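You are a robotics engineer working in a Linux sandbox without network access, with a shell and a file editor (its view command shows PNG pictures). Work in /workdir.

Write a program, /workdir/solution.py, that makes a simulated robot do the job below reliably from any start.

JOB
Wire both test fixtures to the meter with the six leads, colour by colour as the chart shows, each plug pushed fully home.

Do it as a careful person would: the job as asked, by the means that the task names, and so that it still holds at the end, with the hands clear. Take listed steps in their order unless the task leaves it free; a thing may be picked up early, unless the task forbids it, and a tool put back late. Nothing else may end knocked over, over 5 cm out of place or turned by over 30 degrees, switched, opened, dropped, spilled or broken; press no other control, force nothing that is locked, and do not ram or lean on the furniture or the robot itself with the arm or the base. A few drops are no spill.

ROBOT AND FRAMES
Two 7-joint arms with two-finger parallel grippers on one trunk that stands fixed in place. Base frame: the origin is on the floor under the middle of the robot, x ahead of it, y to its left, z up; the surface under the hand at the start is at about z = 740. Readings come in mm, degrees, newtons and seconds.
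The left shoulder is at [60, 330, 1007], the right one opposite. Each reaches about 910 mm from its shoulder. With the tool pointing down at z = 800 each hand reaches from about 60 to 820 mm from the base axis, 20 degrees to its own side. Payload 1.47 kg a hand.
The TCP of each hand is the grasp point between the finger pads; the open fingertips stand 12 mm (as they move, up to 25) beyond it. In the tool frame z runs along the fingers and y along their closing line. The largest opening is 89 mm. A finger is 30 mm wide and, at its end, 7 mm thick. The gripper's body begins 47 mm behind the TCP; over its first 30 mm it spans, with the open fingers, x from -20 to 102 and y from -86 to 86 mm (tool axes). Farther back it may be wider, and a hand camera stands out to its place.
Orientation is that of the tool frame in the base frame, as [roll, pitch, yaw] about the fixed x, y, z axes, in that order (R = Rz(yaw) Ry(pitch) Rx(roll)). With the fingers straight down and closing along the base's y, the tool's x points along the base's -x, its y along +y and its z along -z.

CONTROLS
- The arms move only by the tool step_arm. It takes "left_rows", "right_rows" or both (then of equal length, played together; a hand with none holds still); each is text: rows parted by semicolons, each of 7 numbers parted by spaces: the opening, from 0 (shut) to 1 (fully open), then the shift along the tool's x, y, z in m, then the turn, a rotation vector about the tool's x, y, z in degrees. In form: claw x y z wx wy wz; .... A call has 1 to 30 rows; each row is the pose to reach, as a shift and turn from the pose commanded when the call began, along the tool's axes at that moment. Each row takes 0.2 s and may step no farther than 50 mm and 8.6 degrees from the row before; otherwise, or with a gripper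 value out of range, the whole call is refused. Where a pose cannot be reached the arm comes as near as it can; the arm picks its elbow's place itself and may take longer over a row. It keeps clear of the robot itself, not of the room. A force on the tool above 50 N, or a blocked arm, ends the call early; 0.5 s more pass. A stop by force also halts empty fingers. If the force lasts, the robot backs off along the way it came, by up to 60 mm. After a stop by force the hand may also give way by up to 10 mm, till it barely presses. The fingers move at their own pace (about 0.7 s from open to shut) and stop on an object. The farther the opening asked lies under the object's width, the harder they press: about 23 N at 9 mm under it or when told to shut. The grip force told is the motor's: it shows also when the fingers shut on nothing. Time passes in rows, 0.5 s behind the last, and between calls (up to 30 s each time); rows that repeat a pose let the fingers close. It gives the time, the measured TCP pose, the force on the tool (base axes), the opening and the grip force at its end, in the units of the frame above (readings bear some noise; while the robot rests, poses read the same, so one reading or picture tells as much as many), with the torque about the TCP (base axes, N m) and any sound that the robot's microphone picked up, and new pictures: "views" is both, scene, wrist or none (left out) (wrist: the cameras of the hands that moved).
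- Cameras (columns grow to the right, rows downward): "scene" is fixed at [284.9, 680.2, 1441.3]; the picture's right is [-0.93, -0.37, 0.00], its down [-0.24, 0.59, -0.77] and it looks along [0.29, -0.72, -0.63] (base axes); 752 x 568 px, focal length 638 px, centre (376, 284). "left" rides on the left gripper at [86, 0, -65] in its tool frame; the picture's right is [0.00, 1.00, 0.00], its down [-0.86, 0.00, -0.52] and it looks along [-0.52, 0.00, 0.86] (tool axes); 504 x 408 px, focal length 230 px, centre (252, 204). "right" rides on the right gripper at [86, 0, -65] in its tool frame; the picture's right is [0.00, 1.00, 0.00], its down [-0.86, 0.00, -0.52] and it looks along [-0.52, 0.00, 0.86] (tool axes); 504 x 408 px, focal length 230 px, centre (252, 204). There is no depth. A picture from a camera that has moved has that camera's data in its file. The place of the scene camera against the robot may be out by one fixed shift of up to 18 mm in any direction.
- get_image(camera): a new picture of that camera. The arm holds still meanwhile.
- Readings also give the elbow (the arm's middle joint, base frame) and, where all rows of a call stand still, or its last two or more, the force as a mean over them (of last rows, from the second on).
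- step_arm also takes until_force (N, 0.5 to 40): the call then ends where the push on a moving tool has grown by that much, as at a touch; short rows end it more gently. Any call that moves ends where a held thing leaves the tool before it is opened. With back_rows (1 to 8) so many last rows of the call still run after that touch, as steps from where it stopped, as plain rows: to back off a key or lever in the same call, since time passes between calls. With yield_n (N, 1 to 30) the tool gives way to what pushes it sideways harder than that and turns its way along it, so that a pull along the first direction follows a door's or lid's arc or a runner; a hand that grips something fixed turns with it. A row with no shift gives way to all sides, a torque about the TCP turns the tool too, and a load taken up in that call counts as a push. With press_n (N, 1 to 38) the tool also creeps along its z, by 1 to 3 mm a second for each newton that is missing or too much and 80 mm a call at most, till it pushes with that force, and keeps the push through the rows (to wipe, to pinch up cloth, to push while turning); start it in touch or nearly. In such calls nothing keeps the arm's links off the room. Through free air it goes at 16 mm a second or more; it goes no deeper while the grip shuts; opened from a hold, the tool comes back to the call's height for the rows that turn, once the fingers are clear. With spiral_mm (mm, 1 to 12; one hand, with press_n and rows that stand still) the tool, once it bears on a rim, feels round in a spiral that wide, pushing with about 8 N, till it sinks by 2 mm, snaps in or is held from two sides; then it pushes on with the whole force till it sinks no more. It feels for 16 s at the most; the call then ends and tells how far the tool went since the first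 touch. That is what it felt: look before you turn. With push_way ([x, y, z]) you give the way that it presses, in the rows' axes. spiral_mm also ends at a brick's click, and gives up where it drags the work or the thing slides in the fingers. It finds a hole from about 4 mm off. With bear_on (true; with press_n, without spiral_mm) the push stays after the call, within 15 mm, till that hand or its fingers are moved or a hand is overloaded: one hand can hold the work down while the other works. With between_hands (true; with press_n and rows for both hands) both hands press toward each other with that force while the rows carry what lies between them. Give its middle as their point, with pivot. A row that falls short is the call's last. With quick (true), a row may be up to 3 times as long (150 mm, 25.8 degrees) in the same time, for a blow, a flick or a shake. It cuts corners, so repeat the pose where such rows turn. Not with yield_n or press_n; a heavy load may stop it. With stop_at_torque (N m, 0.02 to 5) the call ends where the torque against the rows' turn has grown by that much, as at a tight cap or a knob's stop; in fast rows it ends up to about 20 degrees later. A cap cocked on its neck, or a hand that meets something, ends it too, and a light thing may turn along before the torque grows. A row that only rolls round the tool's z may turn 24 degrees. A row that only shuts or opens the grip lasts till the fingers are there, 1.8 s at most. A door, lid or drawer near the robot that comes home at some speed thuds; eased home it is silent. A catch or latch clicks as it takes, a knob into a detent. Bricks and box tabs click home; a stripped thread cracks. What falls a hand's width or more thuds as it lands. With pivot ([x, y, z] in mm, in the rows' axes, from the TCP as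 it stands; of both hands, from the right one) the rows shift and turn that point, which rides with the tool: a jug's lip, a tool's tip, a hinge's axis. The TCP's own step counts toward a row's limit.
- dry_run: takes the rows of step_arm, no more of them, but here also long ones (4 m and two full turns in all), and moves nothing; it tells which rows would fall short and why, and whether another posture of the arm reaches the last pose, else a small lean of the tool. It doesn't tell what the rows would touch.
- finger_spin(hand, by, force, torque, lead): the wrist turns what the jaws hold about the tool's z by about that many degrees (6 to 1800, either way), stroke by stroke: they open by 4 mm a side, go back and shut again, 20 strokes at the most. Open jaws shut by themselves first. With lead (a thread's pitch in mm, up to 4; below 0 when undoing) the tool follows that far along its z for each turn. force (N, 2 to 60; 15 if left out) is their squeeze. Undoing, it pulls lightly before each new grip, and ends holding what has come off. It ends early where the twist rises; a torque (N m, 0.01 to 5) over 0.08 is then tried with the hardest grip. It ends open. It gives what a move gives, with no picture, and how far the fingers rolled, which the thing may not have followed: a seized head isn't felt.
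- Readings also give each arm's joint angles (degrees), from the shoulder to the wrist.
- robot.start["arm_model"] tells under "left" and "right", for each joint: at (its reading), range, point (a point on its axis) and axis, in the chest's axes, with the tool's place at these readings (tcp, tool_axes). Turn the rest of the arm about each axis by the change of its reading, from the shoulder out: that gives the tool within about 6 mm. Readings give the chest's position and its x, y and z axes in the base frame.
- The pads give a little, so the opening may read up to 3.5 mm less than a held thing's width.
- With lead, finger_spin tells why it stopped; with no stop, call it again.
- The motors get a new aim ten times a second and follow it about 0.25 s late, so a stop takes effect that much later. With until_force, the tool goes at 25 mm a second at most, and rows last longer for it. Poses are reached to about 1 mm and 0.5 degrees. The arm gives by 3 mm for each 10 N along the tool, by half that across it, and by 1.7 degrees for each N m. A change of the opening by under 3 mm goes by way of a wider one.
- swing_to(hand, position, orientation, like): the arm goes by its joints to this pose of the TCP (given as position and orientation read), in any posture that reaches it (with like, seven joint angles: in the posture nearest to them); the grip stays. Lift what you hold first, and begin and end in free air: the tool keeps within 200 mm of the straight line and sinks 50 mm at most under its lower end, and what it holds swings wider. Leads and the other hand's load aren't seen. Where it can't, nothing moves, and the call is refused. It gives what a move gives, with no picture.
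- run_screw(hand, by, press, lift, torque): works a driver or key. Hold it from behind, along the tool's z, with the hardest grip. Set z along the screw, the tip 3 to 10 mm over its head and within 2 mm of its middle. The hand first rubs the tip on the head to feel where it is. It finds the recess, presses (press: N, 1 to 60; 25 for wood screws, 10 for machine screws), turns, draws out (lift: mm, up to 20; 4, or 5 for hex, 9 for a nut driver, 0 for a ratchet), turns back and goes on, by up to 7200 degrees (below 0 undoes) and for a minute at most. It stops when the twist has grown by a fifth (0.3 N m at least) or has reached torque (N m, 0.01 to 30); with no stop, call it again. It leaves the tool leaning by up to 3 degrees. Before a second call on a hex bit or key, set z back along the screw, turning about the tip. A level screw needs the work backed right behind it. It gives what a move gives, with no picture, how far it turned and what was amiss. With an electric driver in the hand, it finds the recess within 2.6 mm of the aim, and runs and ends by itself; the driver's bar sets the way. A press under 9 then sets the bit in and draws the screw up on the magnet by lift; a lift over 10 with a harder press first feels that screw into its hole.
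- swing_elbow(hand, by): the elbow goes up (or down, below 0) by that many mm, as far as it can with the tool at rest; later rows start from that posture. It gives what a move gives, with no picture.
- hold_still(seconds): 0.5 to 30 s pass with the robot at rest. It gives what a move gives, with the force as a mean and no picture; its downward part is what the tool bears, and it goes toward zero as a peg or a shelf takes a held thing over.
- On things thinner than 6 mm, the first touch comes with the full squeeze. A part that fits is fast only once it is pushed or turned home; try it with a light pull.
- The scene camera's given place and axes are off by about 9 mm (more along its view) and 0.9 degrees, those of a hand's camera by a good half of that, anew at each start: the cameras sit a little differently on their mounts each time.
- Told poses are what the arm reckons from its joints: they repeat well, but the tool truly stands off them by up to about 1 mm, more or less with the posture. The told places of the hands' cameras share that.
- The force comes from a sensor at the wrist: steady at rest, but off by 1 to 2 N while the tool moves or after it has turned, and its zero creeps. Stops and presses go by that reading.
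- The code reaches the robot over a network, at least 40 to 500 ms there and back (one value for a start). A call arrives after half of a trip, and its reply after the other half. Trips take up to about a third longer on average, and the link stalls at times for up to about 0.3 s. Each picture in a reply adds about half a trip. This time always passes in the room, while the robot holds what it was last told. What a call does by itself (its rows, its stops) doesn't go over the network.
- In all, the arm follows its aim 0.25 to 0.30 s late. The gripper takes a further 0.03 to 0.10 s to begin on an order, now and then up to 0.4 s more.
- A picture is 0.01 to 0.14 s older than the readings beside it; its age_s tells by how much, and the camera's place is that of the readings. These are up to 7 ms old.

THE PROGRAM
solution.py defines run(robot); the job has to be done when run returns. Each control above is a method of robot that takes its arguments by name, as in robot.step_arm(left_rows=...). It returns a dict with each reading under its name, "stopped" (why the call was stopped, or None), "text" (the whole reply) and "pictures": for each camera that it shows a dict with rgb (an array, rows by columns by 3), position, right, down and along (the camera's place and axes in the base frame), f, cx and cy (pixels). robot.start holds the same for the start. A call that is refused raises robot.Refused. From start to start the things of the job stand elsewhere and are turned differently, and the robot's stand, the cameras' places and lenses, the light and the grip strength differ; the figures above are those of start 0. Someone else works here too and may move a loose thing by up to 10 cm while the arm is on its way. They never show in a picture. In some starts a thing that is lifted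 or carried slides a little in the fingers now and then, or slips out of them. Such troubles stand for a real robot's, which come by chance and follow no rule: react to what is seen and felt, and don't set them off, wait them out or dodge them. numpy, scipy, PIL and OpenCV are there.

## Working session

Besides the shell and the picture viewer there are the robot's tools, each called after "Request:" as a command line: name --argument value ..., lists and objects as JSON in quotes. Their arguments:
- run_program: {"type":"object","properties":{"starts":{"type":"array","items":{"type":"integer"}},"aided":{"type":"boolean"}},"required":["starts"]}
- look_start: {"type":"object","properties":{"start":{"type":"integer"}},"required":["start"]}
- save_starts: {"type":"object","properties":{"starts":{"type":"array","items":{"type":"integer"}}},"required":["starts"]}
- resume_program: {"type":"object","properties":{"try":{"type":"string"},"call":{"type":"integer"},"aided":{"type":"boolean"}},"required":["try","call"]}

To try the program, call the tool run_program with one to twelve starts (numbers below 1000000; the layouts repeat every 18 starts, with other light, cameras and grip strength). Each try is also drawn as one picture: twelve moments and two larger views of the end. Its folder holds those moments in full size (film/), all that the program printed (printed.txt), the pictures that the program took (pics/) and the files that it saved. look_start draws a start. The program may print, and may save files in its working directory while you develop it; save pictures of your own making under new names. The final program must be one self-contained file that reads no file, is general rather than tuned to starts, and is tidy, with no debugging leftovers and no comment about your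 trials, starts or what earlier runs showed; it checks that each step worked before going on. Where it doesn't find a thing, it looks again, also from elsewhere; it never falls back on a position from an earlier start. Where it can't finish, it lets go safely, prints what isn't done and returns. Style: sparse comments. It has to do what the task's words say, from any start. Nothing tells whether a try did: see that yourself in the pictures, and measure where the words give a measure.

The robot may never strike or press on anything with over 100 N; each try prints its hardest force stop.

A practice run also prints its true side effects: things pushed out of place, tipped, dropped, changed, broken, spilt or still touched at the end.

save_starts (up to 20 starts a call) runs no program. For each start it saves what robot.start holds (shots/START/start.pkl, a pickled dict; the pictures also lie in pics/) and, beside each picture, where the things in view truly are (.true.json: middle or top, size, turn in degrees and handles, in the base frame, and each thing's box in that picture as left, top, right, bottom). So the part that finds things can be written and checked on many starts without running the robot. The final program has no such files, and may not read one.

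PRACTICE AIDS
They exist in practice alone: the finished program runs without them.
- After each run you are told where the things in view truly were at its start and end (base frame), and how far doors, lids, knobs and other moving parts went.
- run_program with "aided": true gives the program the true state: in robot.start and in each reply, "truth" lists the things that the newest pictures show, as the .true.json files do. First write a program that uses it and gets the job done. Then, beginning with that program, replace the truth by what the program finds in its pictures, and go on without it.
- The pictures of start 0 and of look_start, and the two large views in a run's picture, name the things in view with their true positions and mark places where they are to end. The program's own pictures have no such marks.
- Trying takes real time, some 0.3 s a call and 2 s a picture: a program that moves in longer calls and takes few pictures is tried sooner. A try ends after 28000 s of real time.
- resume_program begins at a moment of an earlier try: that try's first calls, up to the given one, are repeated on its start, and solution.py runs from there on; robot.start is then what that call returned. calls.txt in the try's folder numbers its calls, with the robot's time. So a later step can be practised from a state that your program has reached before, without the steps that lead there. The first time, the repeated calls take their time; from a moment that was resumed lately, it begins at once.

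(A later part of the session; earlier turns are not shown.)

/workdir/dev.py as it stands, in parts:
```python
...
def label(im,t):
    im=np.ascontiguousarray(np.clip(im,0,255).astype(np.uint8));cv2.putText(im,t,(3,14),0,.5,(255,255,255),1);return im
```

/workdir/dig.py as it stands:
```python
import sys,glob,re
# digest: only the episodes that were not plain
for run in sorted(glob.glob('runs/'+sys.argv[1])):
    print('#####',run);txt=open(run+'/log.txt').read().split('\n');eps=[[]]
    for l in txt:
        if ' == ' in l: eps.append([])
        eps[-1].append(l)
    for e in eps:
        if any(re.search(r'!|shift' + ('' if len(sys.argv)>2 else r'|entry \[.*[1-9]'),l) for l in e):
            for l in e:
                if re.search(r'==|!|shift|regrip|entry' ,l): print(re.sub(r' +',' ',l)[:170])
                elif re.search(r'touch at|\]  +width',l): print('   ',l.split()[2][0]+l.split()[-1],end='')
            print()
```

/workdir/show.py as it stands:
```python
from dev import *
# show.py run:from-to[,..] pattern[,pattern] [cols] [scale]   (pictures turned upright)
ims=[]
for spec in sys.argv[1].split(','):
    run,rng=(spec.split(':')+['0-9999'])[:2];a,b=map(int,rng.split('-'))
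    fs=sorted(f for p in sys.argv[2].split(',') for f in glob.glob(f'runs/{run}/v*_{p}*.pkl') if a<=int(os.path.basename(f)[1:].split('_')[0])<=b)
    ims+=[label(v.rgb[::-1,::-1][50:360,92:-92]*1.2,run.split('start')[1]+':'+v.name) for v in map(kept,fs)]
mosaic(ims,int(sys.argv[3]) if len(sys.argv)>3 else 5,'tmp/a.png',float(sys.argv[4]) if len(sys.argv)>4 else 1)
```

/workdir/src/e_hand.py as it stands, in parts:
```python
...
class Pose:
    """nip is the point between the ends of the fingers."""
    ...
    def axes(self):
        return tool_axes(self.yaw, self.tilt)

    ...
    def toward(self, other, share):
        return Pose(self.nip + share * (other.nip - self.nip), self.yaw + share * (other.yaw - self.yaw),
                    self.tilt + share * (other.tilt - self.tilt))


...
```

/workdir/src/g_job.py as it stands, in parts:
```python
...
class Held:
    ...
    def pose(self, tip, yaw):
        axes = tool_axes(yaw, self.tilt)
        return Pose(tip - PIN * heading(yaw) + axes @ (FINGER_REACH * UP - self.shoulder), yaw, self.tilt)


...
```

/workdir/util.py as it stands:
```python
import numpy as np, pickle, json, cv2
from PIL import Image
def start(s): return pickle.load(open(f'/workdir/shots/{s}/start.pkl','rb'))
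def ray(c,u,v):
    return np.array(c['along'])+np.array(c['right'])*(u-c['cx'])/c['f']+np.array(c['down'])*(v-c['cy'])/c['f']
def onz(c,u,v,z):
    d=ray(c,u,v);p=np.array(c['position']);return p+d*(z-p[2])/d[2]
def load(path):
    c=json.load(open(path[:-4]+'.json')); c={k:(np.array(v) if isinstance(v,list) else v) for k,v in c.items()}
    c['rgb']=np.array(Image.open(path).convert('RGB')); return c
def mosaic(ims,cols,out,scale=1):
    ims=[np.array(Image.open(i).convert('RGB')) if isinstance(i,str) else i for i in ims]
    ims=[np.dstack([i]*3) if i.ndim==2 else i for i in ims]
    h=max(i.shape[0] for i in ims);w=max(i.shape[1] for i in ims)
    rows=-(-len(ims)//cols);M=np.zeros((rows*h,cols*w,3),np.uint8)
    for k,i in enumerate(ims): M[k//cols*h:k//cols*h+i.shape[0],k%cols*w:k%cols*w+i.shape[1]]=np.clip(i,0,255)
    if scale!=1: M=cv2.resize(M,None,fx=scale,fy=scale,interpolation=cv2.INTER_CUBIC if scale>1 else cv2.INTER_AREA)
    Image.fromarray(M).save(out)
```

```bash
cd /workdir; python3 dig.py '013*' x | cut -c1-190 | head -130
```

```text
##### runs/013_start3
[7 21] !move left [647.1 118.1 848. ] -25 25 err 36.6 8.5 [ 0.3 -0.3 -0.4] None [-154.7, -14.8, 172.9, 125.9, -0.9, 12.1, -176.5]
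[8 22] !move left [647.1 118.1 848. ] -25 25 err 33.5 7.8 [ 0.2 -0.6 -0.5] None [-154.2, -15.3, 172.7, 125.2, -1.4, 12.7, -176.4]
[29 62] !move right [652.6 -87.4 848.3] 25 25 err 23.8 -6.5 [-0.6 -0.2 -0.1] None [-151.8, -19.5, 173.0, 118.8, 0.2, 15.2, -176.4]
[30 62] !move right [652.6 -87.4 848.3] 25 25 err 21.1 -6.0 [ 0.1 0.1 -0.2] None [-152.9, -19.8, 174.3, 118.5, -0.4, 15.3, -176.3]

[84 157] == black plug at meter B [ 632.5 -254. 746.1] 10.0
[85 162] !move right [ 629.1 -254.6 794.8] 10 6 err 127.0 -3.8 [ 0. -0.1 -0.1] None [-163.4, -15.9, 174.6, 102.1, 1.1, 61.0, -175.3]
[86 163] !move right [ 629.1 -254.6 794.8] 10 6 err 105.8 -3.8 [ 0.1 0.3 -0.1] None [-162.8, -16.9, 173.5, 104.5, 0.9, 56.6, -175.6]
[86 163] !SETBACK the arm fell short

[91 171] == black plug at meter B [ 632. -254. 746.1] 10.0
[91 171] shift: right hold 135 behind, skew 0 tilt 1 room 6.5, by [-38.3 32.1 0. ] yaw -0 turn 0
    t1.4    w3.2
[125 226] == red plug at meter B [ 594. -157. 746.1] 15.0
[127 231] right tilt 6 skew 0 room -1.0 entry [0. 6.]
    t1.3    w13.3[141 258] !probe [0.6 0.5 0.2] [-0.4 -0.6 0.2] tilt 6 [-1.3 -0. 0. ]

[169 304] == black plug at meter B [ 626. -246. 746.1] -50.0
[169 304] shift: right hold 165 behind, skew 0 tilt 1 room 9.6, by [109.3 130.2 0. ] yaw 41 turn 0
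    t1.5    w2.0
[326 591] == red plug at fixture A1 [629.8 375.8 747. ] 45.0
[328 594] left tilt 6 skew 0 room 43.6 entry [0. 0.]
    t0.5    w12.7[340 616] !probe [-1.3 -0.3 -1.3] [-1.2 0. 0.1] tilt 6 [-0.9 0.1 0. ]
[349 629] !push again [-26.7 1.6 -1.4] [-1.2 -0.2 -0.2] snap

[365 653] == black plug at meter A [701.1 42.7 747. ] 44.42341140018536
[365 653] shift: left hold 210 behind, skew 0 tilt 1 room 3.6, by [-32.5 89.3 0. ] yaw 80 turn 0
    t0.8    w2.9
[379 678] == black plug at meter A [651.5 -11.8 747. ] -40.0
[381 682] left tilt 6 skew 0 room -1.0 entry [-9. 21.]
    t1.9    t2.6    w12.7[394 704] !SETBACK the lead is caught
[396 706] !move left [624.8 57.3 801.5] -22 6 err 5.9 0.6 [ 6.8 -12.7 -1.2] None [-15.7, 50.7, 56.2, 91.6, -49.6, 57.7, -146.9]
[397 708] !move left [638.8 26.9 800.7] -40 6 err 9.3 -0.1 [-0.1 -0.1 -0.4] None [-12.0, 56.3, 57.1, 83.2, -50.8, 62.8, -167.3]

##### runs/013_start7
[223 363] == red plug at meter A [400.5 197.2 747.4] -5.0
[225 367] left tilt 6 skew 0 room 32.6 entry [0. 0.]
    t0.5    w12.8[237 385] !probe [ 3. -0.1 1.2] [-0.4 0.2 0.3] tilt 6 [-1.3 -0.1 0. ]

##### runs/013_start8
[153 231] == black plug at meter A [ 538.2 -153.2 748.3] -15.0
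[155 236] left tilt 6 skew 0 room 23.7 entry [0. 0.]
    t-0.7    w12.7[167 251] !probe [ 1. -0.4 -0.1] [-0.9 0.5 0.8] tilt 6 [-0.9 -0.1 0. ]

[252 377] == red plug at meter A [579.2 132.8 748.3] 65.0
[254 380] left tilt None skew None room 24.1 entry None
[254 380] shift: left hold 140 behind, skew 0 tilt 1 room 10.3, by [-55. 95.3 0. ] yaw 34 turn 0
    t-0.8    w2.5
[268 400] == red plug at meter A [579.5 131. 748.3] 65.0
[270 404] left tilt None skew None room 22.7 entry None
[270 404] shift: left hold 65 behind, skew 0 tilt 1 room -1.0, by [ -70.9 -125.8 0. ] yaw 61 turn -60
    t2.8    w4.0[281 424] !move left [544.6 52.5 802. ] 52 2 err 4.0 -0.1 [ 0.1 -0.2 -0.1] None [-112.8, -34.1, 137.9, 105.3, 27.1, 51.4, -115.7]

[283 427] == red plug at meter A [592.2 125.5 748.3] 60.0
[283 427] shift: left hold 125 behind, skew 0 tilt 1 room 5.7, by [-131.6 47.9 0. ] yaw 22 turn 0
    t-0.5    w2.5[295 443] !move left [490.8 53.8 802. ] 22 2 err 4.8 -0.0 [-0.2 -0.3 -0.1] None [-106.2, -24.2, 137.5, 118.4, 21.7, 44.7, -139.4]

[297 445] == red plug at meter A [593. 126. 748.3] 60.0
[297 445] shift: left hold 85 behind, skew 0 tilt 1 room -1.0, by [-118.7 99.6 0. ] yaw 54 turn 0
    t2.6    w2.8
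[310 468] == red plug at meter A [524.8 160.8 748.3] 60.0
[312 472] left tilt 6 skew 0 room 40.5 entry [0. 0.]
    t-0.6    w12.4[329 504] !check red score 0.11 out None
[329 504] !check black score 0.13 out None
[329 504] !check yellow score 0.15 out None
[331 506] !check red score 0.08 out None
[331 506] !check black score 0.09 out None
[331 506] !check yellow score 0.15 out None

[355 544] == yellow plug at fixture A3 [619.8 -6.2 748.3] 5.0
[356 547] !move left [616.3 -6.6 797. ] -7 18 err 11.7 0.8 [-4.1 7.5 13.7] None [-110.4, -42.2, 137.3, 99.9, 30.3, 33.7, -170.6]
[356 547] !SETBACK the arm fell short
[358 550] !move left [ 380. 400. 1032.] 30 0 err 13.9 -1.3 [ 0.5 -0.6 -0.7] None [-123.8, 48.2, 132.7, 127.5, -32.2, 90.1, -130.8]

[374 574] == red plug at fixture A1 [607.8 73. 748.3] 5.0
[376 577] !SETBACK the plug is no longer there

[393 603] == yellow plug at fixture A3 [620.8 -7. 748.3] 5.0
[393 603] shift: left hold 45 behind, skew 0 tilt 1 room 7.8, by [-61.1 -16.1 0. ] yaw 1 turn -7
    t1.4    w0.0[398 611] !SETBACK the fingers shut on nothing

[417 638] == red plug at fixture A1 [608. 74. 748.3] 5.0
[417 638] shift: left hold 5 behind, skew 0 tilt 1 room 6.6, by [-49.3 -8.4 0. ] yaw 5 turn -2
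[420 644] !move left [599.5 73.3 756.3] 5 1 err 27.3 0.6 [-1.8 -1.7 1.7] stopped in row 3 (left hand): the force on the tool passed its limit at 60 N (the readings are fr
[420 644] !SETBACK stopped in row 3 (left hand): the force on the tool passed its limit at 60 N (the readings are from after the stop); the commanded pose is now the meas

[438 672] == yellow plug at fixture A3 [619.2 -5. 748.3] -5.0
[442 680] !SETBACK the plug is no longer there
[447 689] !move left [450.3 -1.2 961.9] 0 -8 err 3.4 -0.3 [ 0.1 -0.1 0.1] None [-88.8, -24.3, 115.6, 96.4, 25.7, 81.4, -158.6]

[460 707] == red plug at fixture A1 [607.8 72.8 748.3] 5.0
[460 707] shift: left hold 45 behind, skew 0 tilt 1 room 19.3, by [-49.8 -1.4 0. ] yaw 20 turn 2
    t-0.6    w1.9
[486 745] == red plug at fixture A1 [607. 72.2 748.3] 10.0
[486 745] shift: right hold 65 behind, skew 0 tilt 1 room 6.8, by [-49.2 -8.7 0. ] yaw 44 turn 0
    t1.1    w1.9[499 764] !move right [539. 50.8 800.2] 44 1 err 3.8 -0.1 [ 0.3 -0.2 0.2] None [-6.2, 56.1, 63.2, 89.5, -53.2, 67.5, -155.7]

[515 792] == red plug at fixture A1 [608.8 71.5 748.3] 15.0
[515 792] shift: left hold 145 behind, skew 0 tilt 1 room 3.6, by [-95.8 80.3 0. ] yaw 86 turn 0
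    t3.3    w2.5
```

```bash
cd /workdir && sed -n '/^\[310 /,/^\[333 /p' runs/013_start8/log.txt | cut -c1-170 | tail -22; python3 show.py 013_start8:250-332 over,drawn,near,check 6 0.85
```

```text
[310 468]   seen r(525,161,60|0.97)
[310 468]   links [92.]
[310 468]   plan r161>m0:0.20
[310 468] == red plug at meter A [524.8 160.8 748.3] 60.0
[312 472]     hover [526.8 167.1 748.3] yaw 60.7 pitch 0.0 score 1.00 | est-true [ 1.8 -0.9  1.3] yaw -0.3 truetilt 90
[312 472]     left tilt 6 skew 0 room 40.5 entry [0. 0.]
[315 477]     touch at -0.6
[317 478]     width 12.4
[319 480]     grip [528.6 166.6 770.1] yaw 61.1 pitch 0.0 score 0.88 | est-true [ 1.6 -1.4  1.1] yaw 0.1 truetilt 90
[322 494]     carried [579.9 -83.8 783.5] yaw -1.2 pitch 0.1 score 0.00 | est-true [-0.1 -1.8  1.5] yaw -0.2 truetilt 90
[322 494]     slide 1.1 0.2 width 12.4
[322 494]       hole score 0.90
[324 498]     probe [ 9.6 -0.1 -0.2] [-2.3  1.7  0.6] tilt 6 [-0.9 -0.3  0. ]
[325 500]     push [-19.4   1.6  -4.6] [-0.7  0.1 -0.6] snap
[329 504]     !check red score 0.11 out None
[329 504]     !check black score 0.13 out None
[329 504]     !check yellow score 0.15 out None
[331 506]     !check red score 0.08 out None
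[331 506]     !check black score 0.09 out None
[331 506]     !check yellow score 0.15 out None
[333 509]     check red score 0.46 out -0.4999999999999622
```

View /workdir/tmp/a.png

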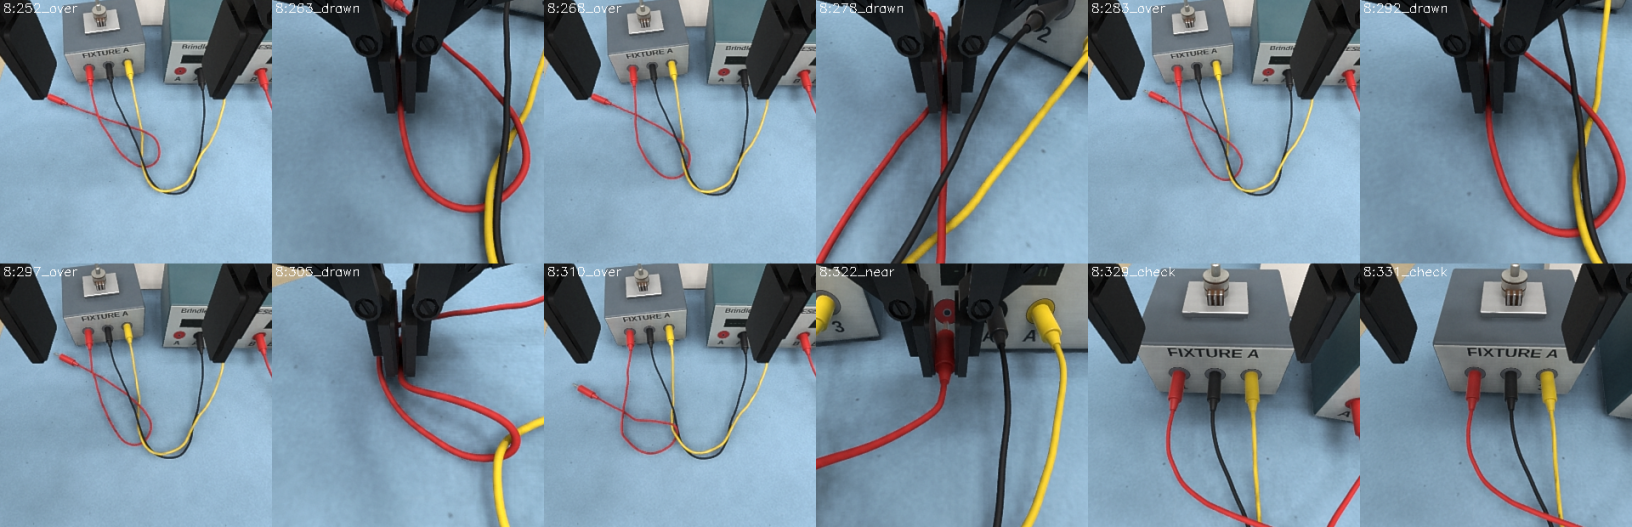

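```bash
cd /workdir && grep fit runs/013_start8/log.txt | cut -c1-170; python3 - <<'E'
from dev import *
last=None
for f in sorted(glob.glob('runs/013_start8/v*.pkl')):
    d=pickle.load(open(f,'rb'))
    T=[(t['name'][0],t['centre'],t['yaw']) for t in d['truth'] if 'plug' in t['name'] and t['centre'][2]>778 and t['centre'][1]>-10 and t['centre'][0]>600]
    if T and T!=last: print(os.path.basename(f),T);last=T
print(set(t['name'] for t in d['truth']))
E
sed -n '262,284p' runs/013_start8/calls.txt | cut -c1-150; awk '$1>=268 && $1<=283' runs/013_start8/joints.txt
```

```text
[6 17]   fit [6, 3, 5, 3] [ 0.1  2.2 -1.6 -0.4  0.1  0.2] [([ 620.3, -187.7,  780. ,   -1.2]), ([637.8,  51.6, 780. ,   9.6])] 0.06
[14 26]   fit [6, 3, 5, 3, 5, 2, 6, 2, 1, 3, 2, 3] [-5.1  5.8 -5.1 -0.2  0.2  0.2] [([ 618.9, -192.8,  783.7,   -1.1]), ([635.9,  46.6, 783.7,   9.5])] 0.18
[20 36]   fit [6, 3, 5, 3] [ 0.1  0.3 -1.1 -0.4 -0.5  0.4] [([ 628.7, -194.6,  781.2,   -1.1]), ([ 636.4, -462.4,  781.2,    1.5])] 0.05
[28 45]   fit [6, 3, 5, 3, 6, 1, 6, 3, 1, 3, 2, 3] [ 3.3 -2.2 -9.4 -0.2 -0.4  0.4] [([ 618.9, -190.9,  781.9,   -1.1]), ([ 626.6, -458.2,  781.9,    1.7])] 0.21
v214_over.pkl [('y', [631.0, 11.0, 782.0], -80.0)]
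v233_over.pkl [('b', [625.0, 47.0, 782.0], -80.0), ('y', [631.0, 11.0, 782.0], -80.0)]
v252_over.pkl [('r', [619.0, 82.0, 782.0], -80.0), ('b', [625.0, 47.0, 782.0], -80.0), ('y', [632.0, 11.0, 782.0], -80.0)]
v263_drawn.pkl [('r', [619.0, 83.0, 782.0], -81.0), ('b', [625.0, 47.0, 782.0], -80.0), ('y', [632.0, 11.0, 782.0], -80.0)]
v276_hold.pkl [('r', [619.0, 83.0, 782.0], -81.0), ('b', [625.0, 47.0, 782.0], -80.0), ('y', [631.0, 11.0, 782.0], -80.0)]
v278_drawn.pkl [('r', [619.0, 82.0, 781.0], -80.0), ('b', [625.0, 47.0, 782.0], -80.0), ('y', [631.0, 11.0, 782.0], -80.0)]
v283_over.pkl [('r', [619.0, 82.0, 782.0], -80.0), ('b', [625.0, 47.0, 782.0], -80.0), ('y', [631.0, 11.0, 782.0], -80.0)]
v292_drawn.pkl [('r', [619.0, 82.0, 781.0], -81.0), ('b', [625.0, 47.0, 782.0], -80.0), ('y', [631.0, 11.0, 782.0], -80.0)]
v297_over.pkl [('r', [619.0, 82.0, 782.0], -80.0), ('b', [625.0, 47.0, 782.0], -80.0), ('y', [631.0, 11.0, 782.0], -80.0)]
v305_drawn.pkl [('r', [619.0, 83.0, 782.0], -82.0), ('b', [625.0, 47.0, 782.0], -80.0), ('y', [631.0, 11.0, 782.0], -80.0)]
v310_over.pkl [('r', [616.0, 86.0, 782.0], -82.0), ('b', [622.0, 51.0, 782.0], -82.0), ('y', [627.0, 15.0, 782.0], -82.0)]
v399_fail.pkl [('r', [616.0, 86.0, 782.0], -82.0), ('b', [622.0, 51.0, 782.0], -82.0), ('y', [627.0, 15.0, 782.0], -83.0)]
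v421_fail.pkl [('r', [616.0, 87.0, 781.0], -82.0), ('b', [622.0, 51.0, 782.0], -82.0), ('y', [627.0, 15.0, 782.0], -83.0)]
v426_over.pkl [('r', [616.0, 86.0, 782.0], -82.0), ('b', [622.0, 51.0, 782.0], -82.0), ('y', [627.0, 15.0, 782.0], -83.0)]
v467_hold.pkl [('r', [617.0, 86.0, 782.0], -80.0), ('b', [622.0, 51.0, 782.0], -82.0), ('y', [627.0, 15.0, 782.0], -83.0)]
v469_drawn.pkl [('r', [615.0, 86.0, 782.0], -81.0), ('b', [622.0, 51.0, 782.0], -82.0), ('y', [627.0, 15.0, 782.0], -83.0)]
v474_over.pkl [('r', [615.0, 86.0, 782.0], -82.0), ('b', [622.0, 51.0, 782.0], -82.0), ('y', [627.0, 15.0, 782.0], -83.0)]
v496_drawn.pkl [('r', [615.0, 86.0, 782.0], -81.0), ('b', [622.0, 51.0, 782.0], -82.0), ('y', [627.0, 15.0, 782.0], -83.0)]
v503_over.pkl [('r', [615.0, 86.0, 782.0], -82.0), ('b', [622.0, 51.0, 782.0], -82.0), ('y', [627.0, 15.0, 782.0], -82.0)]
{'red plug', 'red test lead', 'black test lead', 'black plug', 'yellow test lead', 'yellow plug'}
262 393.6 s step_arm
263 393.6 s get_image
264 394.9 s step_arm
265 396.7 s step_arm
266 397.9 s step_arm
267 399.9 s step_arm
268 399.9 s get_image
269 403.7 s step_arm
270 403.7 s get_image
271 407.8 s step_arm
272 408.9 s step_arm
273 410.3 s step_arm
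274 412.3 s step_arm
275 417.9 s step_arm
276 417.9 s get_image
277 420.3 s step_arm
278 420.3 s get_image
279 421.4 s step_arm
280 423.2 s step_arm
281 424.4 s step_arm
282 427.2 s step_arm
283 427.2 s get_image
284 430.9 s step_arm
269 404 l 577 128 796 41 18 | -110 -32 134 116 9 35 -116 | 1
271 408 l 550 69 797 62 1 | -114 -34 136 106 28 51 -109 | 0
272 409 l 550 70 795 61 1 | -114 -35 137 106 29 52 -109 | 1
273 410 l 550 68 756 61 1 | -116 -38 141 106 31 47 -110 | 1
274 412 l 551 69 745 61 1 | -117 -40 141 106 32 45 -111 | 8
277 420 l 542 51 753 52 1 | -116 -38 142 107 30 45 -118 | 120
279 421 l 544 52 747 52 2 | -116 -39 142 106 31 45 -118 | 2
281 424 l 542 51 799 52 1 | -113 -34 138 105 27 51 -116 | 4
282 427 l 450 -2 962 0 -8 | -108 -16 141 96 15 78 -150 | 1
```

```bash
cd /workdir && awk '($1>=258 && $1<=266)||($1>=287 && $1<=310)' runs/013_start8/joints.txt; echo; awk '($1>=95 && $1<=104)||($1>=173 && $1<=182)||($1>=369 && $1<=378)' runs/013_start3/joints.txt; python3 - <<'E'
from dev import *
ims=[label(v.rgb[::-1,::-1]*1.3,v.name) for v in map(kept,sorted(glob.glob('runs/013_start8/v30[0-9]*.pkl')+glob.glob('runs/013_start8/v26[1-3]*.pkl')))]
mosaic(ims,4,'tmp/a.png',.8)
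E
```

```text
258 389 l 490 30 742 34 1 | -111 -33 145 115 28 40 -130 | 4
259 390 l 490 29 743 34 1 | -111 -33 145 115 28 40 -130 | 1
262 394 l 477 60 752 34 1 | -109 -28 142 122 27 37 -131 | 77
264 395 l 478 60 744 34 1 | -109 -29 142 122 28 37 -132 | 1
266 398 l 475 61 801 34 1 | -104 -22 135 122 20 44 -127 | 3
287 435 l 498 47 742 22 1 | -113 -33 145 116 28 39 -144 | 5
288 436 l 499 47 743 22 1 | -114 -32 145 116 28 39 -144 | 1
291 439 l 489 53 752 22 1 | -111 -30 143 119 27 38 -143 | 124
293 440 l 490 53 743 22 2 | -111 -31 143 119 28 38 -143 | 1
295 443 l 487 53 800 22 1 | -106 -24 138 118 22 45 -139 | 5
296 445 l 451 -1 962 0 -8 | -107 -17 139 96 16 78 -151 | 0
298 450 l 549 50 797 54 1 | -112 -37 136 104 30 53 -115 | 1
299 451 l 548 50 795 54 1 | -112 -37 136 104 30 52 -115 | 1
300 452 l 549 50 756 54 1 | -114 -40 140 104 33 48 -117 | 1
301 454 l 550 49 745 54 1 | -115 -41 140 104 34 47 -118 | 8
304 462 l 461 123 751 54 1 | -103 -25 132 131 31 36 -120 | 22
306 463 l 462 122 745 54 1 | -104 -26 133 131 32 35 -121 | 1
308 465 l 461 122 802 54 1 | -95 -17 122 131 21 42 -113 | 1
309 468 l 451 -1 962 0 -8 | -100 -19 131 96 19 79 -154 | 0

95 181 r 494 -267 742 0 1 | -54 32 61 133 -48 39 -137 | 6
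96 182 r 495 -267 743 0 1 | -55 32 61 133 -48 39 -137 | 1
99 187 r 456 -235 748 0 1 | -57 27 67 140 -46 36 -133 | 0
101 188 r 456 -235 743 0 1 | -55 27 65 140 -47 36 -132 | 0
103 191 r 456 -235 800 0 1 | -72 22 85 140 -35 42 -140 | 1
104 193 r 540 -157 960 0 -8 | -38 32 72 94 -26 84 -142 | 1
173 314 r 491 -183 742 41 1 | -46 41 65 129 -55 46 -164 | 7
174 315 r 491 -183 743 41 1 | -46 41 65 129 -55 46 -164 | 0
177 324 r 579 -76 747 41 1 | -20 54 57 99 -53 58 -164 | 2
178 326 r 599 -53 748 41 1 | -14 57 56 91 -52 60 -164 | 0
180 327 r 600 -53 744 41 1 | -14 57 55 92 -53 59 -164 | 1
182 330 r 600 -52 799 41 1 | -16 52 59 91 -49 64 -166 | 1
369 663 l 589 122 742 80 1 | -13 43 41 102 -38 49 -54 | 6
370 664 l 588 122 743 80 1 | -14 43 41 102 -38 50 -54 | 0
373 671 l 556 211 749 80 1 | -28 34 43 117 -35 43 -62 | 0
375 672 l 557 210 743 80 1 | -27 34 43 118 -36 41 -61 | 1
377 675 l 556 211 801 80 1 | -31 27 48 117 -29 48 -66 | 0
378 678 l 558 212 960 0 -8 | -43 32 72 94 -26 84 -148 | 0
```

View /workdir/tmp/a.png

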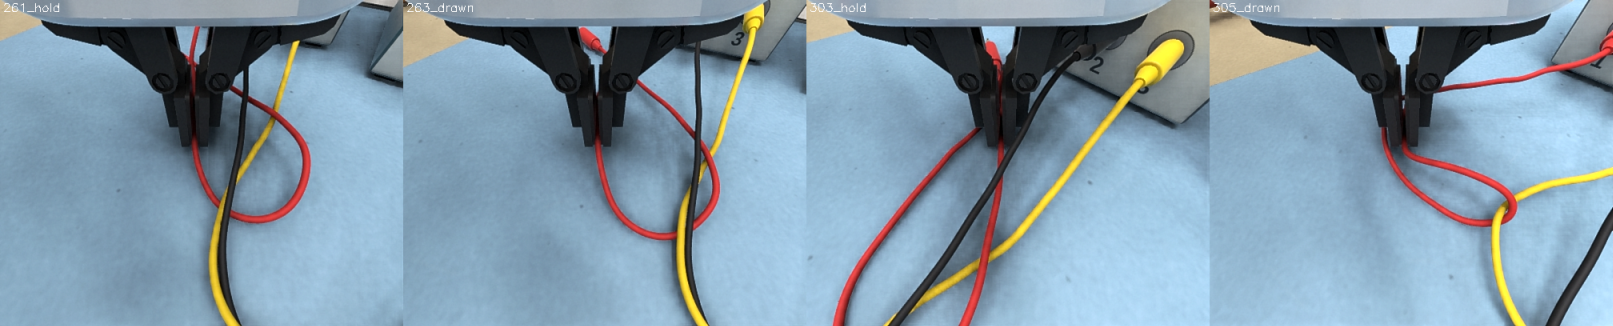

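```bash
cd /workdir && for r in 013_start3 013_start7 013_start8; do echo $r; awk '$6>1000' runs/$r/joints.txt | head -8; awk '$8==-8' runs/$r/joints.txt | awk 'NR%2==1' | head -8; done; head -12 runs/013_start7/joints.txt; python3 - <<'E'
import glob,re,numpy as np
for f in sorted(glob.glob('runs/0[01]*/log.txt')):
    p=None
    for l in open(f):
        m=re.search(r'== .*\[(.*)\]',l)
        if m: p=np.array(m.group(1).split(),float)
        m=re.search(r' hover \[(.*?)\]',l)
        if m and p is not None:
            q=np.array(m.group(1).split(),float)
            if np.linalg.norm(q-p)>11: print(f,l[:60],p)
        if 'no longer' in l and 'start3' not in f and 'start8' not in f: print(f,l)
E
```

```text
013_start3
9 26 l 381 400 1029 30 0 | -144 39 145 129 -21 84 -140 | 1
23 50 l 381 401 1031 30 0 | -124 50 135 128 -33 92 -128 | 1
31 66 r 380 -400 1030 -30 0 | -145 38 146 129 -21 84 -141 | 0
88 166 r 381 -401 1031 -30 0 | -144 38 145 129 -21 84 -141 | 1
205 377 r 380 -400 1030 -30 0 | -36 -32 18 130 9 80 -172 | 1
403 719 l 380 401 1030 30 0 | -125 49 135 128 -32 92 -129 | 1
432 769 l 382 401 1032 30 0 | -124 50 135 127 -33 92 -128 | 2
440 783 r 381 -400 1029 -30 0 | -123 51 135 128 -34 92 -128 | 1
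45 89 r 540 -157 960 0 -8 | -136 -16 151 95 9 79 -167 | 1
83 157 r 540 -158 960 0 -8 | -131 -16 145 96 12 79 -169 | 0
104 193 r 540 -157 960 0 -8 | -38 32 72 94 -26 84 -142 | 1
149 271 r 540 -159 959 0 -8 | -35 26 66 95 -20 81 -146 | 1
183 332 r 539 -158 960 0 -8 | -37 29 70 95 -24 82 -143 | 1
226 413 l 557 212 961 0 -8 | -45 36 76 93 -30 86 -145 | 1
247 451 l 558 212 961 0 -8 | -43 32 72 93 -26 84 -148 | 1
251 457 l 577 336 931 0 -8 | -54 33 68 95 -29 82 -160 | 2
013_start7
15 28 l 380 400 1030 30 0 | -133 44 139 129 -27 88 -134 | 1
144 233 r 380 -400 1030 -30 0 | -125 49 136 128 -32 92 -129 | 1
268 438 l 380 400 1031 30 0 | -144 38 145 129 -21 85 -141 | 1
279 454 l 379 400 1033 30 0 | -122 52 135 127 -34 94 -126 | 2
29 47 r 411 -270 959 0 -8 | -96 38 119 127 -29 83 -143 | 1
67 107 r 411 -271 960 0 -8 | -6 -16 13 129 5 75 -175 | 1
106 169 r 411 -271 959 0 -8 | -95 42 119 127 -31 84 -141 | 1
146 236 l 411 99 961 0 -8 | -78 12 113 117 -6 74 -142 | 1
184 295 l 410 99 961 0 -8 | -88 9 122 118 -3 73 -144 | 1
222 363 l 411 99 961 0 -8 | -115 5 147 117 2 74 -148 | 1
274 447 r 410 -271 960 0 -8 | -100 35 121 128 -26 81 -146 | 1
013_start8
15 29 l 379 399 1034 30 0 | -136 42 141 128 -26 88 -135 | 2
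150 227 r 380 -401 1031 -30 0 | -126 48 136 128 -31 91 -130 | 1
334 513 l 381 400 1032 30 0 | -132 44 138 128 -28 88 -134 | 1
340 522 r 379 -401 1030 -30 0 | -130 47 138 129 -30 89 -132 | 2
358 550 l 387 402 1020 29 -1 | -124 48 133 128 -32 90 -131 | 14
359 552 l 380 400 1033 30 0 | -125 49 136 127 -32 92 -129 | 1
378 580 l 379 400 1031 30 0 | -125 50 135 128 -32 92 -128 | 1
402 618 l 381 402 1031 30 0 | -124 50 135 127 -33 92 -129 | 2
29 47 r 443 -372 960 0 -8 | -96 47 111 120 -40 90 -150 | 1
67 102 r 444 -372 960 0 -8 | -101 39 111 121 -33 85 -156 | 2
107 162 r 443 -372 960 0 -8 | -99 41 111 120 -35 87 -154 | 1
152 231 l 450 -2 961 0 -8 | -90 -24 118 96 25 81 -158 | 1
194 289 l 450 -2 962 0 -8 | -109 -16 142 96 15 78 -150 | 0
232 350 l 452 -1 962 0 -8 | -102 -18 134 96 17 79 -152 | 1
267 400 l 451 -1 962 0 -8 | -106 -16 138 96 16 78 -151 | 0
296 445 l 451 -1 962 0 -8 | -107 -17 139 96 16 78 -151 | 0
3 11 l 400 70 926 0 30 | -103 23 150 147 -51 44 -97 | 2
5 16 l 445 104 873 0 32 | -107 14 141 149 -64 28 -93 | 1
7 19 l 511 15 849 -25 25 | -114 -11 150 133 0 13 -167 | 2
9 21 l 523 -27 847 10 6 | -112 -28 147 102 13 50 -140 | 1
11 23 l 485 123 847 24 25 | -88 -2 121 138 -36 32 -94 | 0
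13 25 l 498 160 848 -6 6 | -101 -6 123 131 5 40 -167 | 1
15 28 l 380 400 1030 30 0 | -133 44 139 129 -27 88 -134 | 1
17 31 r 400 -215 928 0 30 | -116 52 142 162 -61 52 -112 | 1
19 35 r 454 -278 872 0 32 | -120 41 121 160 -82 34 -112 | 0
21 38 r 516 -189 848 26 25 | -80 33 91 142 -67 27 -142 | 1
23 41 r 529 -148 848 -10 6 | -46 31 75 121 -43 53 -118 | 1
25 42 r 488 -294 848 -26 25 | -105 22 114 148 -66 38 -93 | 1
runs/008_start5/log.txt [112 183]     hover [ 557.1 -292.3  746. ] yaw 155.6 pitch 0 [ 586. -299.  746.]
runs/008_start5/log.txt [172 266]     hover [ 592.1 -297.9  746. ] yaw -5.2 pitch 0. [ 580. -296.  746.]
runs/008_start5/log.txt [217 329]     hover [ 529.1 -304.5  746. ] yaw -167.9 pitch  [ 554. -296.  746.]
runs/009_start14/log.txt [114 193]     hover [ 508.  -145.5  746.5] yaw 0.6 pitch 0.0 [ 536.2 -144.   746.5]
runs/009_start14/log.txt [140 231]     !SETBACK the plug is no longer there

runs/009_start14/log.txt [239 393]     hover [621.7 271.7 746.1] yaw 30.8 pitch 0.0 s [609.8 269.8 746.1]
runs/009_start5/log.txt [130 222]     hover [ 583.4 -299.1  745.6] yaw -7.4 pitch 0. [ 571.8 -296.5  745.6]
runs/009_start5/log.txt [167 280]     hover [ 473.3 -308.1  745.6] yaw -149.5 pitch  [ 540.8 -294.2  745.6]
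runs/009_start5/log.txt [302 522]     hover [529.8 108.2 745.4] yaw -35.6 pitch 0.0  [552.5 103.5 745.4]
runs/009_start9/log.txt [94 137]     hover [ 565.1 -246.6  746.8] yaw -8.3 pitch 0.0 [ 557.8 -260.   746.8]
runs/009_start9/log.txt [155 229]     hover [ 507.5 -251.5  746.8] yaw -11.1 pitch 0 [ 495.  -258.5  746.8]
runs/010_start0/log.txt [106 179]     hover [ 642.6 -396.4  746.5] yaw -5.1 pitch 0. [ 629.2 -394.8  746.5]
runs/010_start0/log.txt [125 210]     hover [ 653.7 -332.4  746.5] yaw -47.9 pitch 0 [ 640.5 -317.5  746.5]
runs/010_start8/log.txt [175 274]     hover [ 548.2 -156.4  747.8] yaw -15.8 pitch 0 [ 536.2 -152.2  747.8]
runs/010_start8/log.txt [292 448]     hover [583.6 153.6 747.8] yaw 68.0 pitch 0.0 s [575.  131.  747.8]
runs/010_start8/log.txt [311 481]     hover [583.1 152.  747.8] yaw 72.0 pitch 0.0 s [577.2 132.8 747.8]
runs/010_start8/log.txt [326 502]     hover [582.5 151.8 747.8] yaw 72.2 pitch 0.0 s [577.  133.5 747.8]
runs/010_start8/log.txt [424 671]     hover [582.2 151.3 747.8] yaw 71.8 pitch 0.0 s [576.5 133.8 747.8]
runs/010_start8/log.txt [443 699]     hover [582.7 151.5 747.8] yaw 71.1 pitch 0.0 s [575.5 131.2 747.8]
runs/010_start8/log.txt [457 719]     hover [582.2 149.1 747.8] yaw 68.9 pitch 0.0 s [575.2 130.8 747.8]
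runs/010_start8/log.txt [472 742]     hover [598.2 141.1 745.9] yaw 57.6 pitch 0.0 s [591.2 128.5 747.8]
runs/013_start8/log.txt [254 380]     hover [587.5 155.2 748.3] yaw 65.3 pitch 0.0 s [579.2 132.8 748.3]
runs/013_start8/log.txt [270 404]     hover [588.8 155.  748.3] yaw 65.4 pitch 0.0 s [579.5 131.  748.3]
```

```bash
cd /workdir && cat > kin.py <<'E'
from dev import *
S=pickle.load(open('shots/0/start.pkl','rb'))
def fk(side,q):
    m=S['arm_model'][side];R=np.eye(3);t=np.array(S['chest position'],float);P=[];A=[]
    for k in range(7):
        p=np.array(m['point'][k],float);a=np.array(m['axis'][k],float)
        P.append(R@p+t);A.append(R@a)
        r=Rotation.from_rotvec(a*np.radians(q[k]-m['at'][k])).as_matrix()
        t=R@(p-r@p)+t;R=R@r
    tcp=R@m['tcp']+t
    J=np.array([np.r_[np.cross(a,tcp-p)/1000,a] for p,a in zip(P,A)]).T
    return tcp,R@np.array(m['tool_axes']).T,J,P[3]
def ik(side,q,pose,n=4):
    q=np.array(q,float)
    for _ in range(n):
        t,R,J,e=fk(side,q)
        err=np.r_[(pose.tcp-t)/1000,Rotation.from_matrix(pose.axes@R.T).as_rotvec()]
        q+=np.degrees(J.T@np.linalg.solve(J@J.T+1e-5*np.eye(6),err))*min(1,.3/(np.linalg.norm(err)+1e-9))
    return q
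if __name__=='__main__':
  for like in([-120,35,110,130,-30,90,-130],[-105,70,130,128,-45,110,-110],[-90,85,132,128,-52,122,-95]):
    print(like)
    for run,side in(('013_start3','left'),('013_start3','right'),('013_start8','left'),('013_start8','right'),('013_start7','right')):
        sg=1 if side=='left' else -1
        last=Pose(np.array([380.,400*sg,1030]),30.*sg,0.);q=ik(side,like,last,40);q0=q;Q=[];E=[]
        rows=[l.split() for l in open(f'runs/{run}/joints.txt') if l.split()[2]==side[0]][:60]
        for r in rows:
            g=Pose(np.array(r[3:6],float),float(r[6]),float(r[7]));n=int(np.linalg.norm(g.nip-last.nip)/15+abs(g.yaw-last.yaw)/5)+1
            for k in range(n): q=ik(side,q,last.toward(g,(k+1)/n),2)
            last=g;Q.append(q);E.append(fk(side,q)[3])
        print('  ',run,side,q0.round(),'min',np.min(Q,0).round(),'max',np.max(Q,0).round(),'elbow z',np.min(E,0)[2].round())
E
python3 kin.py
```

```text
[-120, 35, 110, 130, -30, 90, -130]
   013_start3 left [-128.   47.  137.  128.  -30.   90. -131.] min [-175.  -50.  135.   55.  -47.    4. -204.] max [-112.   49.  178.  169.   16.   91.  -98.] elbow z 1155.0
   013_start3 right [-128.   47.  137.  128.  -30.   90. -131.] min [-204.  -50.  140.   75.  -50.    9. -188.] max [-115.   33.  209.  153.    6.   81. -101.] elbow z 1159.0
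   013_start8 left [-128.   47.  137.  128.  -30.   90. -131.] min [-157.  -58.  154.   59.  -48.   21. -162.] max [-112.   34.  175.  148.    9.   82.  -91.] elbow z 1118.0
   013_start8 right [-128.   47.  137.  128.  -30.   90. -131.] min [-135.   23.   52.  105.  -84.   33. -172.] max [ -43.   68.  135.  167.  -22.   86. -108.] elbow z 1153.0
   013_start7 right [-128.   47.  137.  128.  -30.   90. -131.] min [-129.  -25.   45.  114.  -77.   17. -188.] max [ -23.   49.  148.  163.   19.   80. -115.] elbow z 1226.0
[-105, 70, 130, 128, -45, 110, -110]
   013_start3 left [-102.   69.  132.  125.  -47.  108. -112.] min [-112.   36.   53.   52.  -93.   49. -161.] max [  9.  72. 133. 164. -31. 100. -61.] elbow z 1100.0
   013_start3 right [-102.   69.  132.  125.  -47.  108. -112.] min [-162.  -49.   81.   75.  -91.   12. -210.] max [-44.  62. 169. 150.  16. 102. -89.] elbow z 1149.0
   013_start8 left [-102.   69.  132.  125.  -47.  108. -112.] min [-112.   27.   47.   56.  -77.   43. -132.] max [ 22.  67. 133. 145. -24. 100. -65.] elbow z 1089.0
   013_start8 right [-102.   69.  132.  125.  -47.  108. -112.] min [-111.   68.   86.  104. -102.   76. -157.] max [-58.  94. 127. 165. -53. 110. -94.] elbow z 999.0
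   013_start7 right [-102.   69.  132.  125.  -47.  108. -112.] min [-101.   56.   79.  111.  -96.   61. -140.] max [-40.  76. 129. 160. -43.  99. -86.] elbow z 1090.0
[-90, 85, 132, 128, -52, 122, -95]
   013_start3 left [ -88.   83.  136.  123.  -55.  123. -101.] min [ -96.   58.   76.   51. -107.   72. -156.] max [  7.  90. 134. 163. -50. 116. -55.] elbow z 1028.0
   013_start3 right [ -88.   83.  136.  123.  -55.  123. -101.] min [-110.   43.   66.   71. -106.   57. -160.] max [ -7.  82. 134. 149. -41. 116. -78.] elbow z 1052.0
   013_start8 left [ -88.   83.  136.  123.  -55.  123. -101.] min [ -93.   60.   74.   54.  -97.   70. -125.] max [ 15.  81. 135. 143. -52. 118. -61.] elbow z 1044.0
   013_start8 right [ -88.   83.  136.  123.  -55.  123. -101.] min [-102.   87.   96.  104. -115.   95. -158.] max [-54. 117. 129. 164. -64. 128. -95.] elbow z 887.0
   013_start7 right [ -88.   83.  136.  123.  -55.  123. -101.] min [ -93.   78.   89.  110. -104.   85. -138.] max [-41.  99. 127. 161. -55. 116. -88.] elbow z 970.0
```

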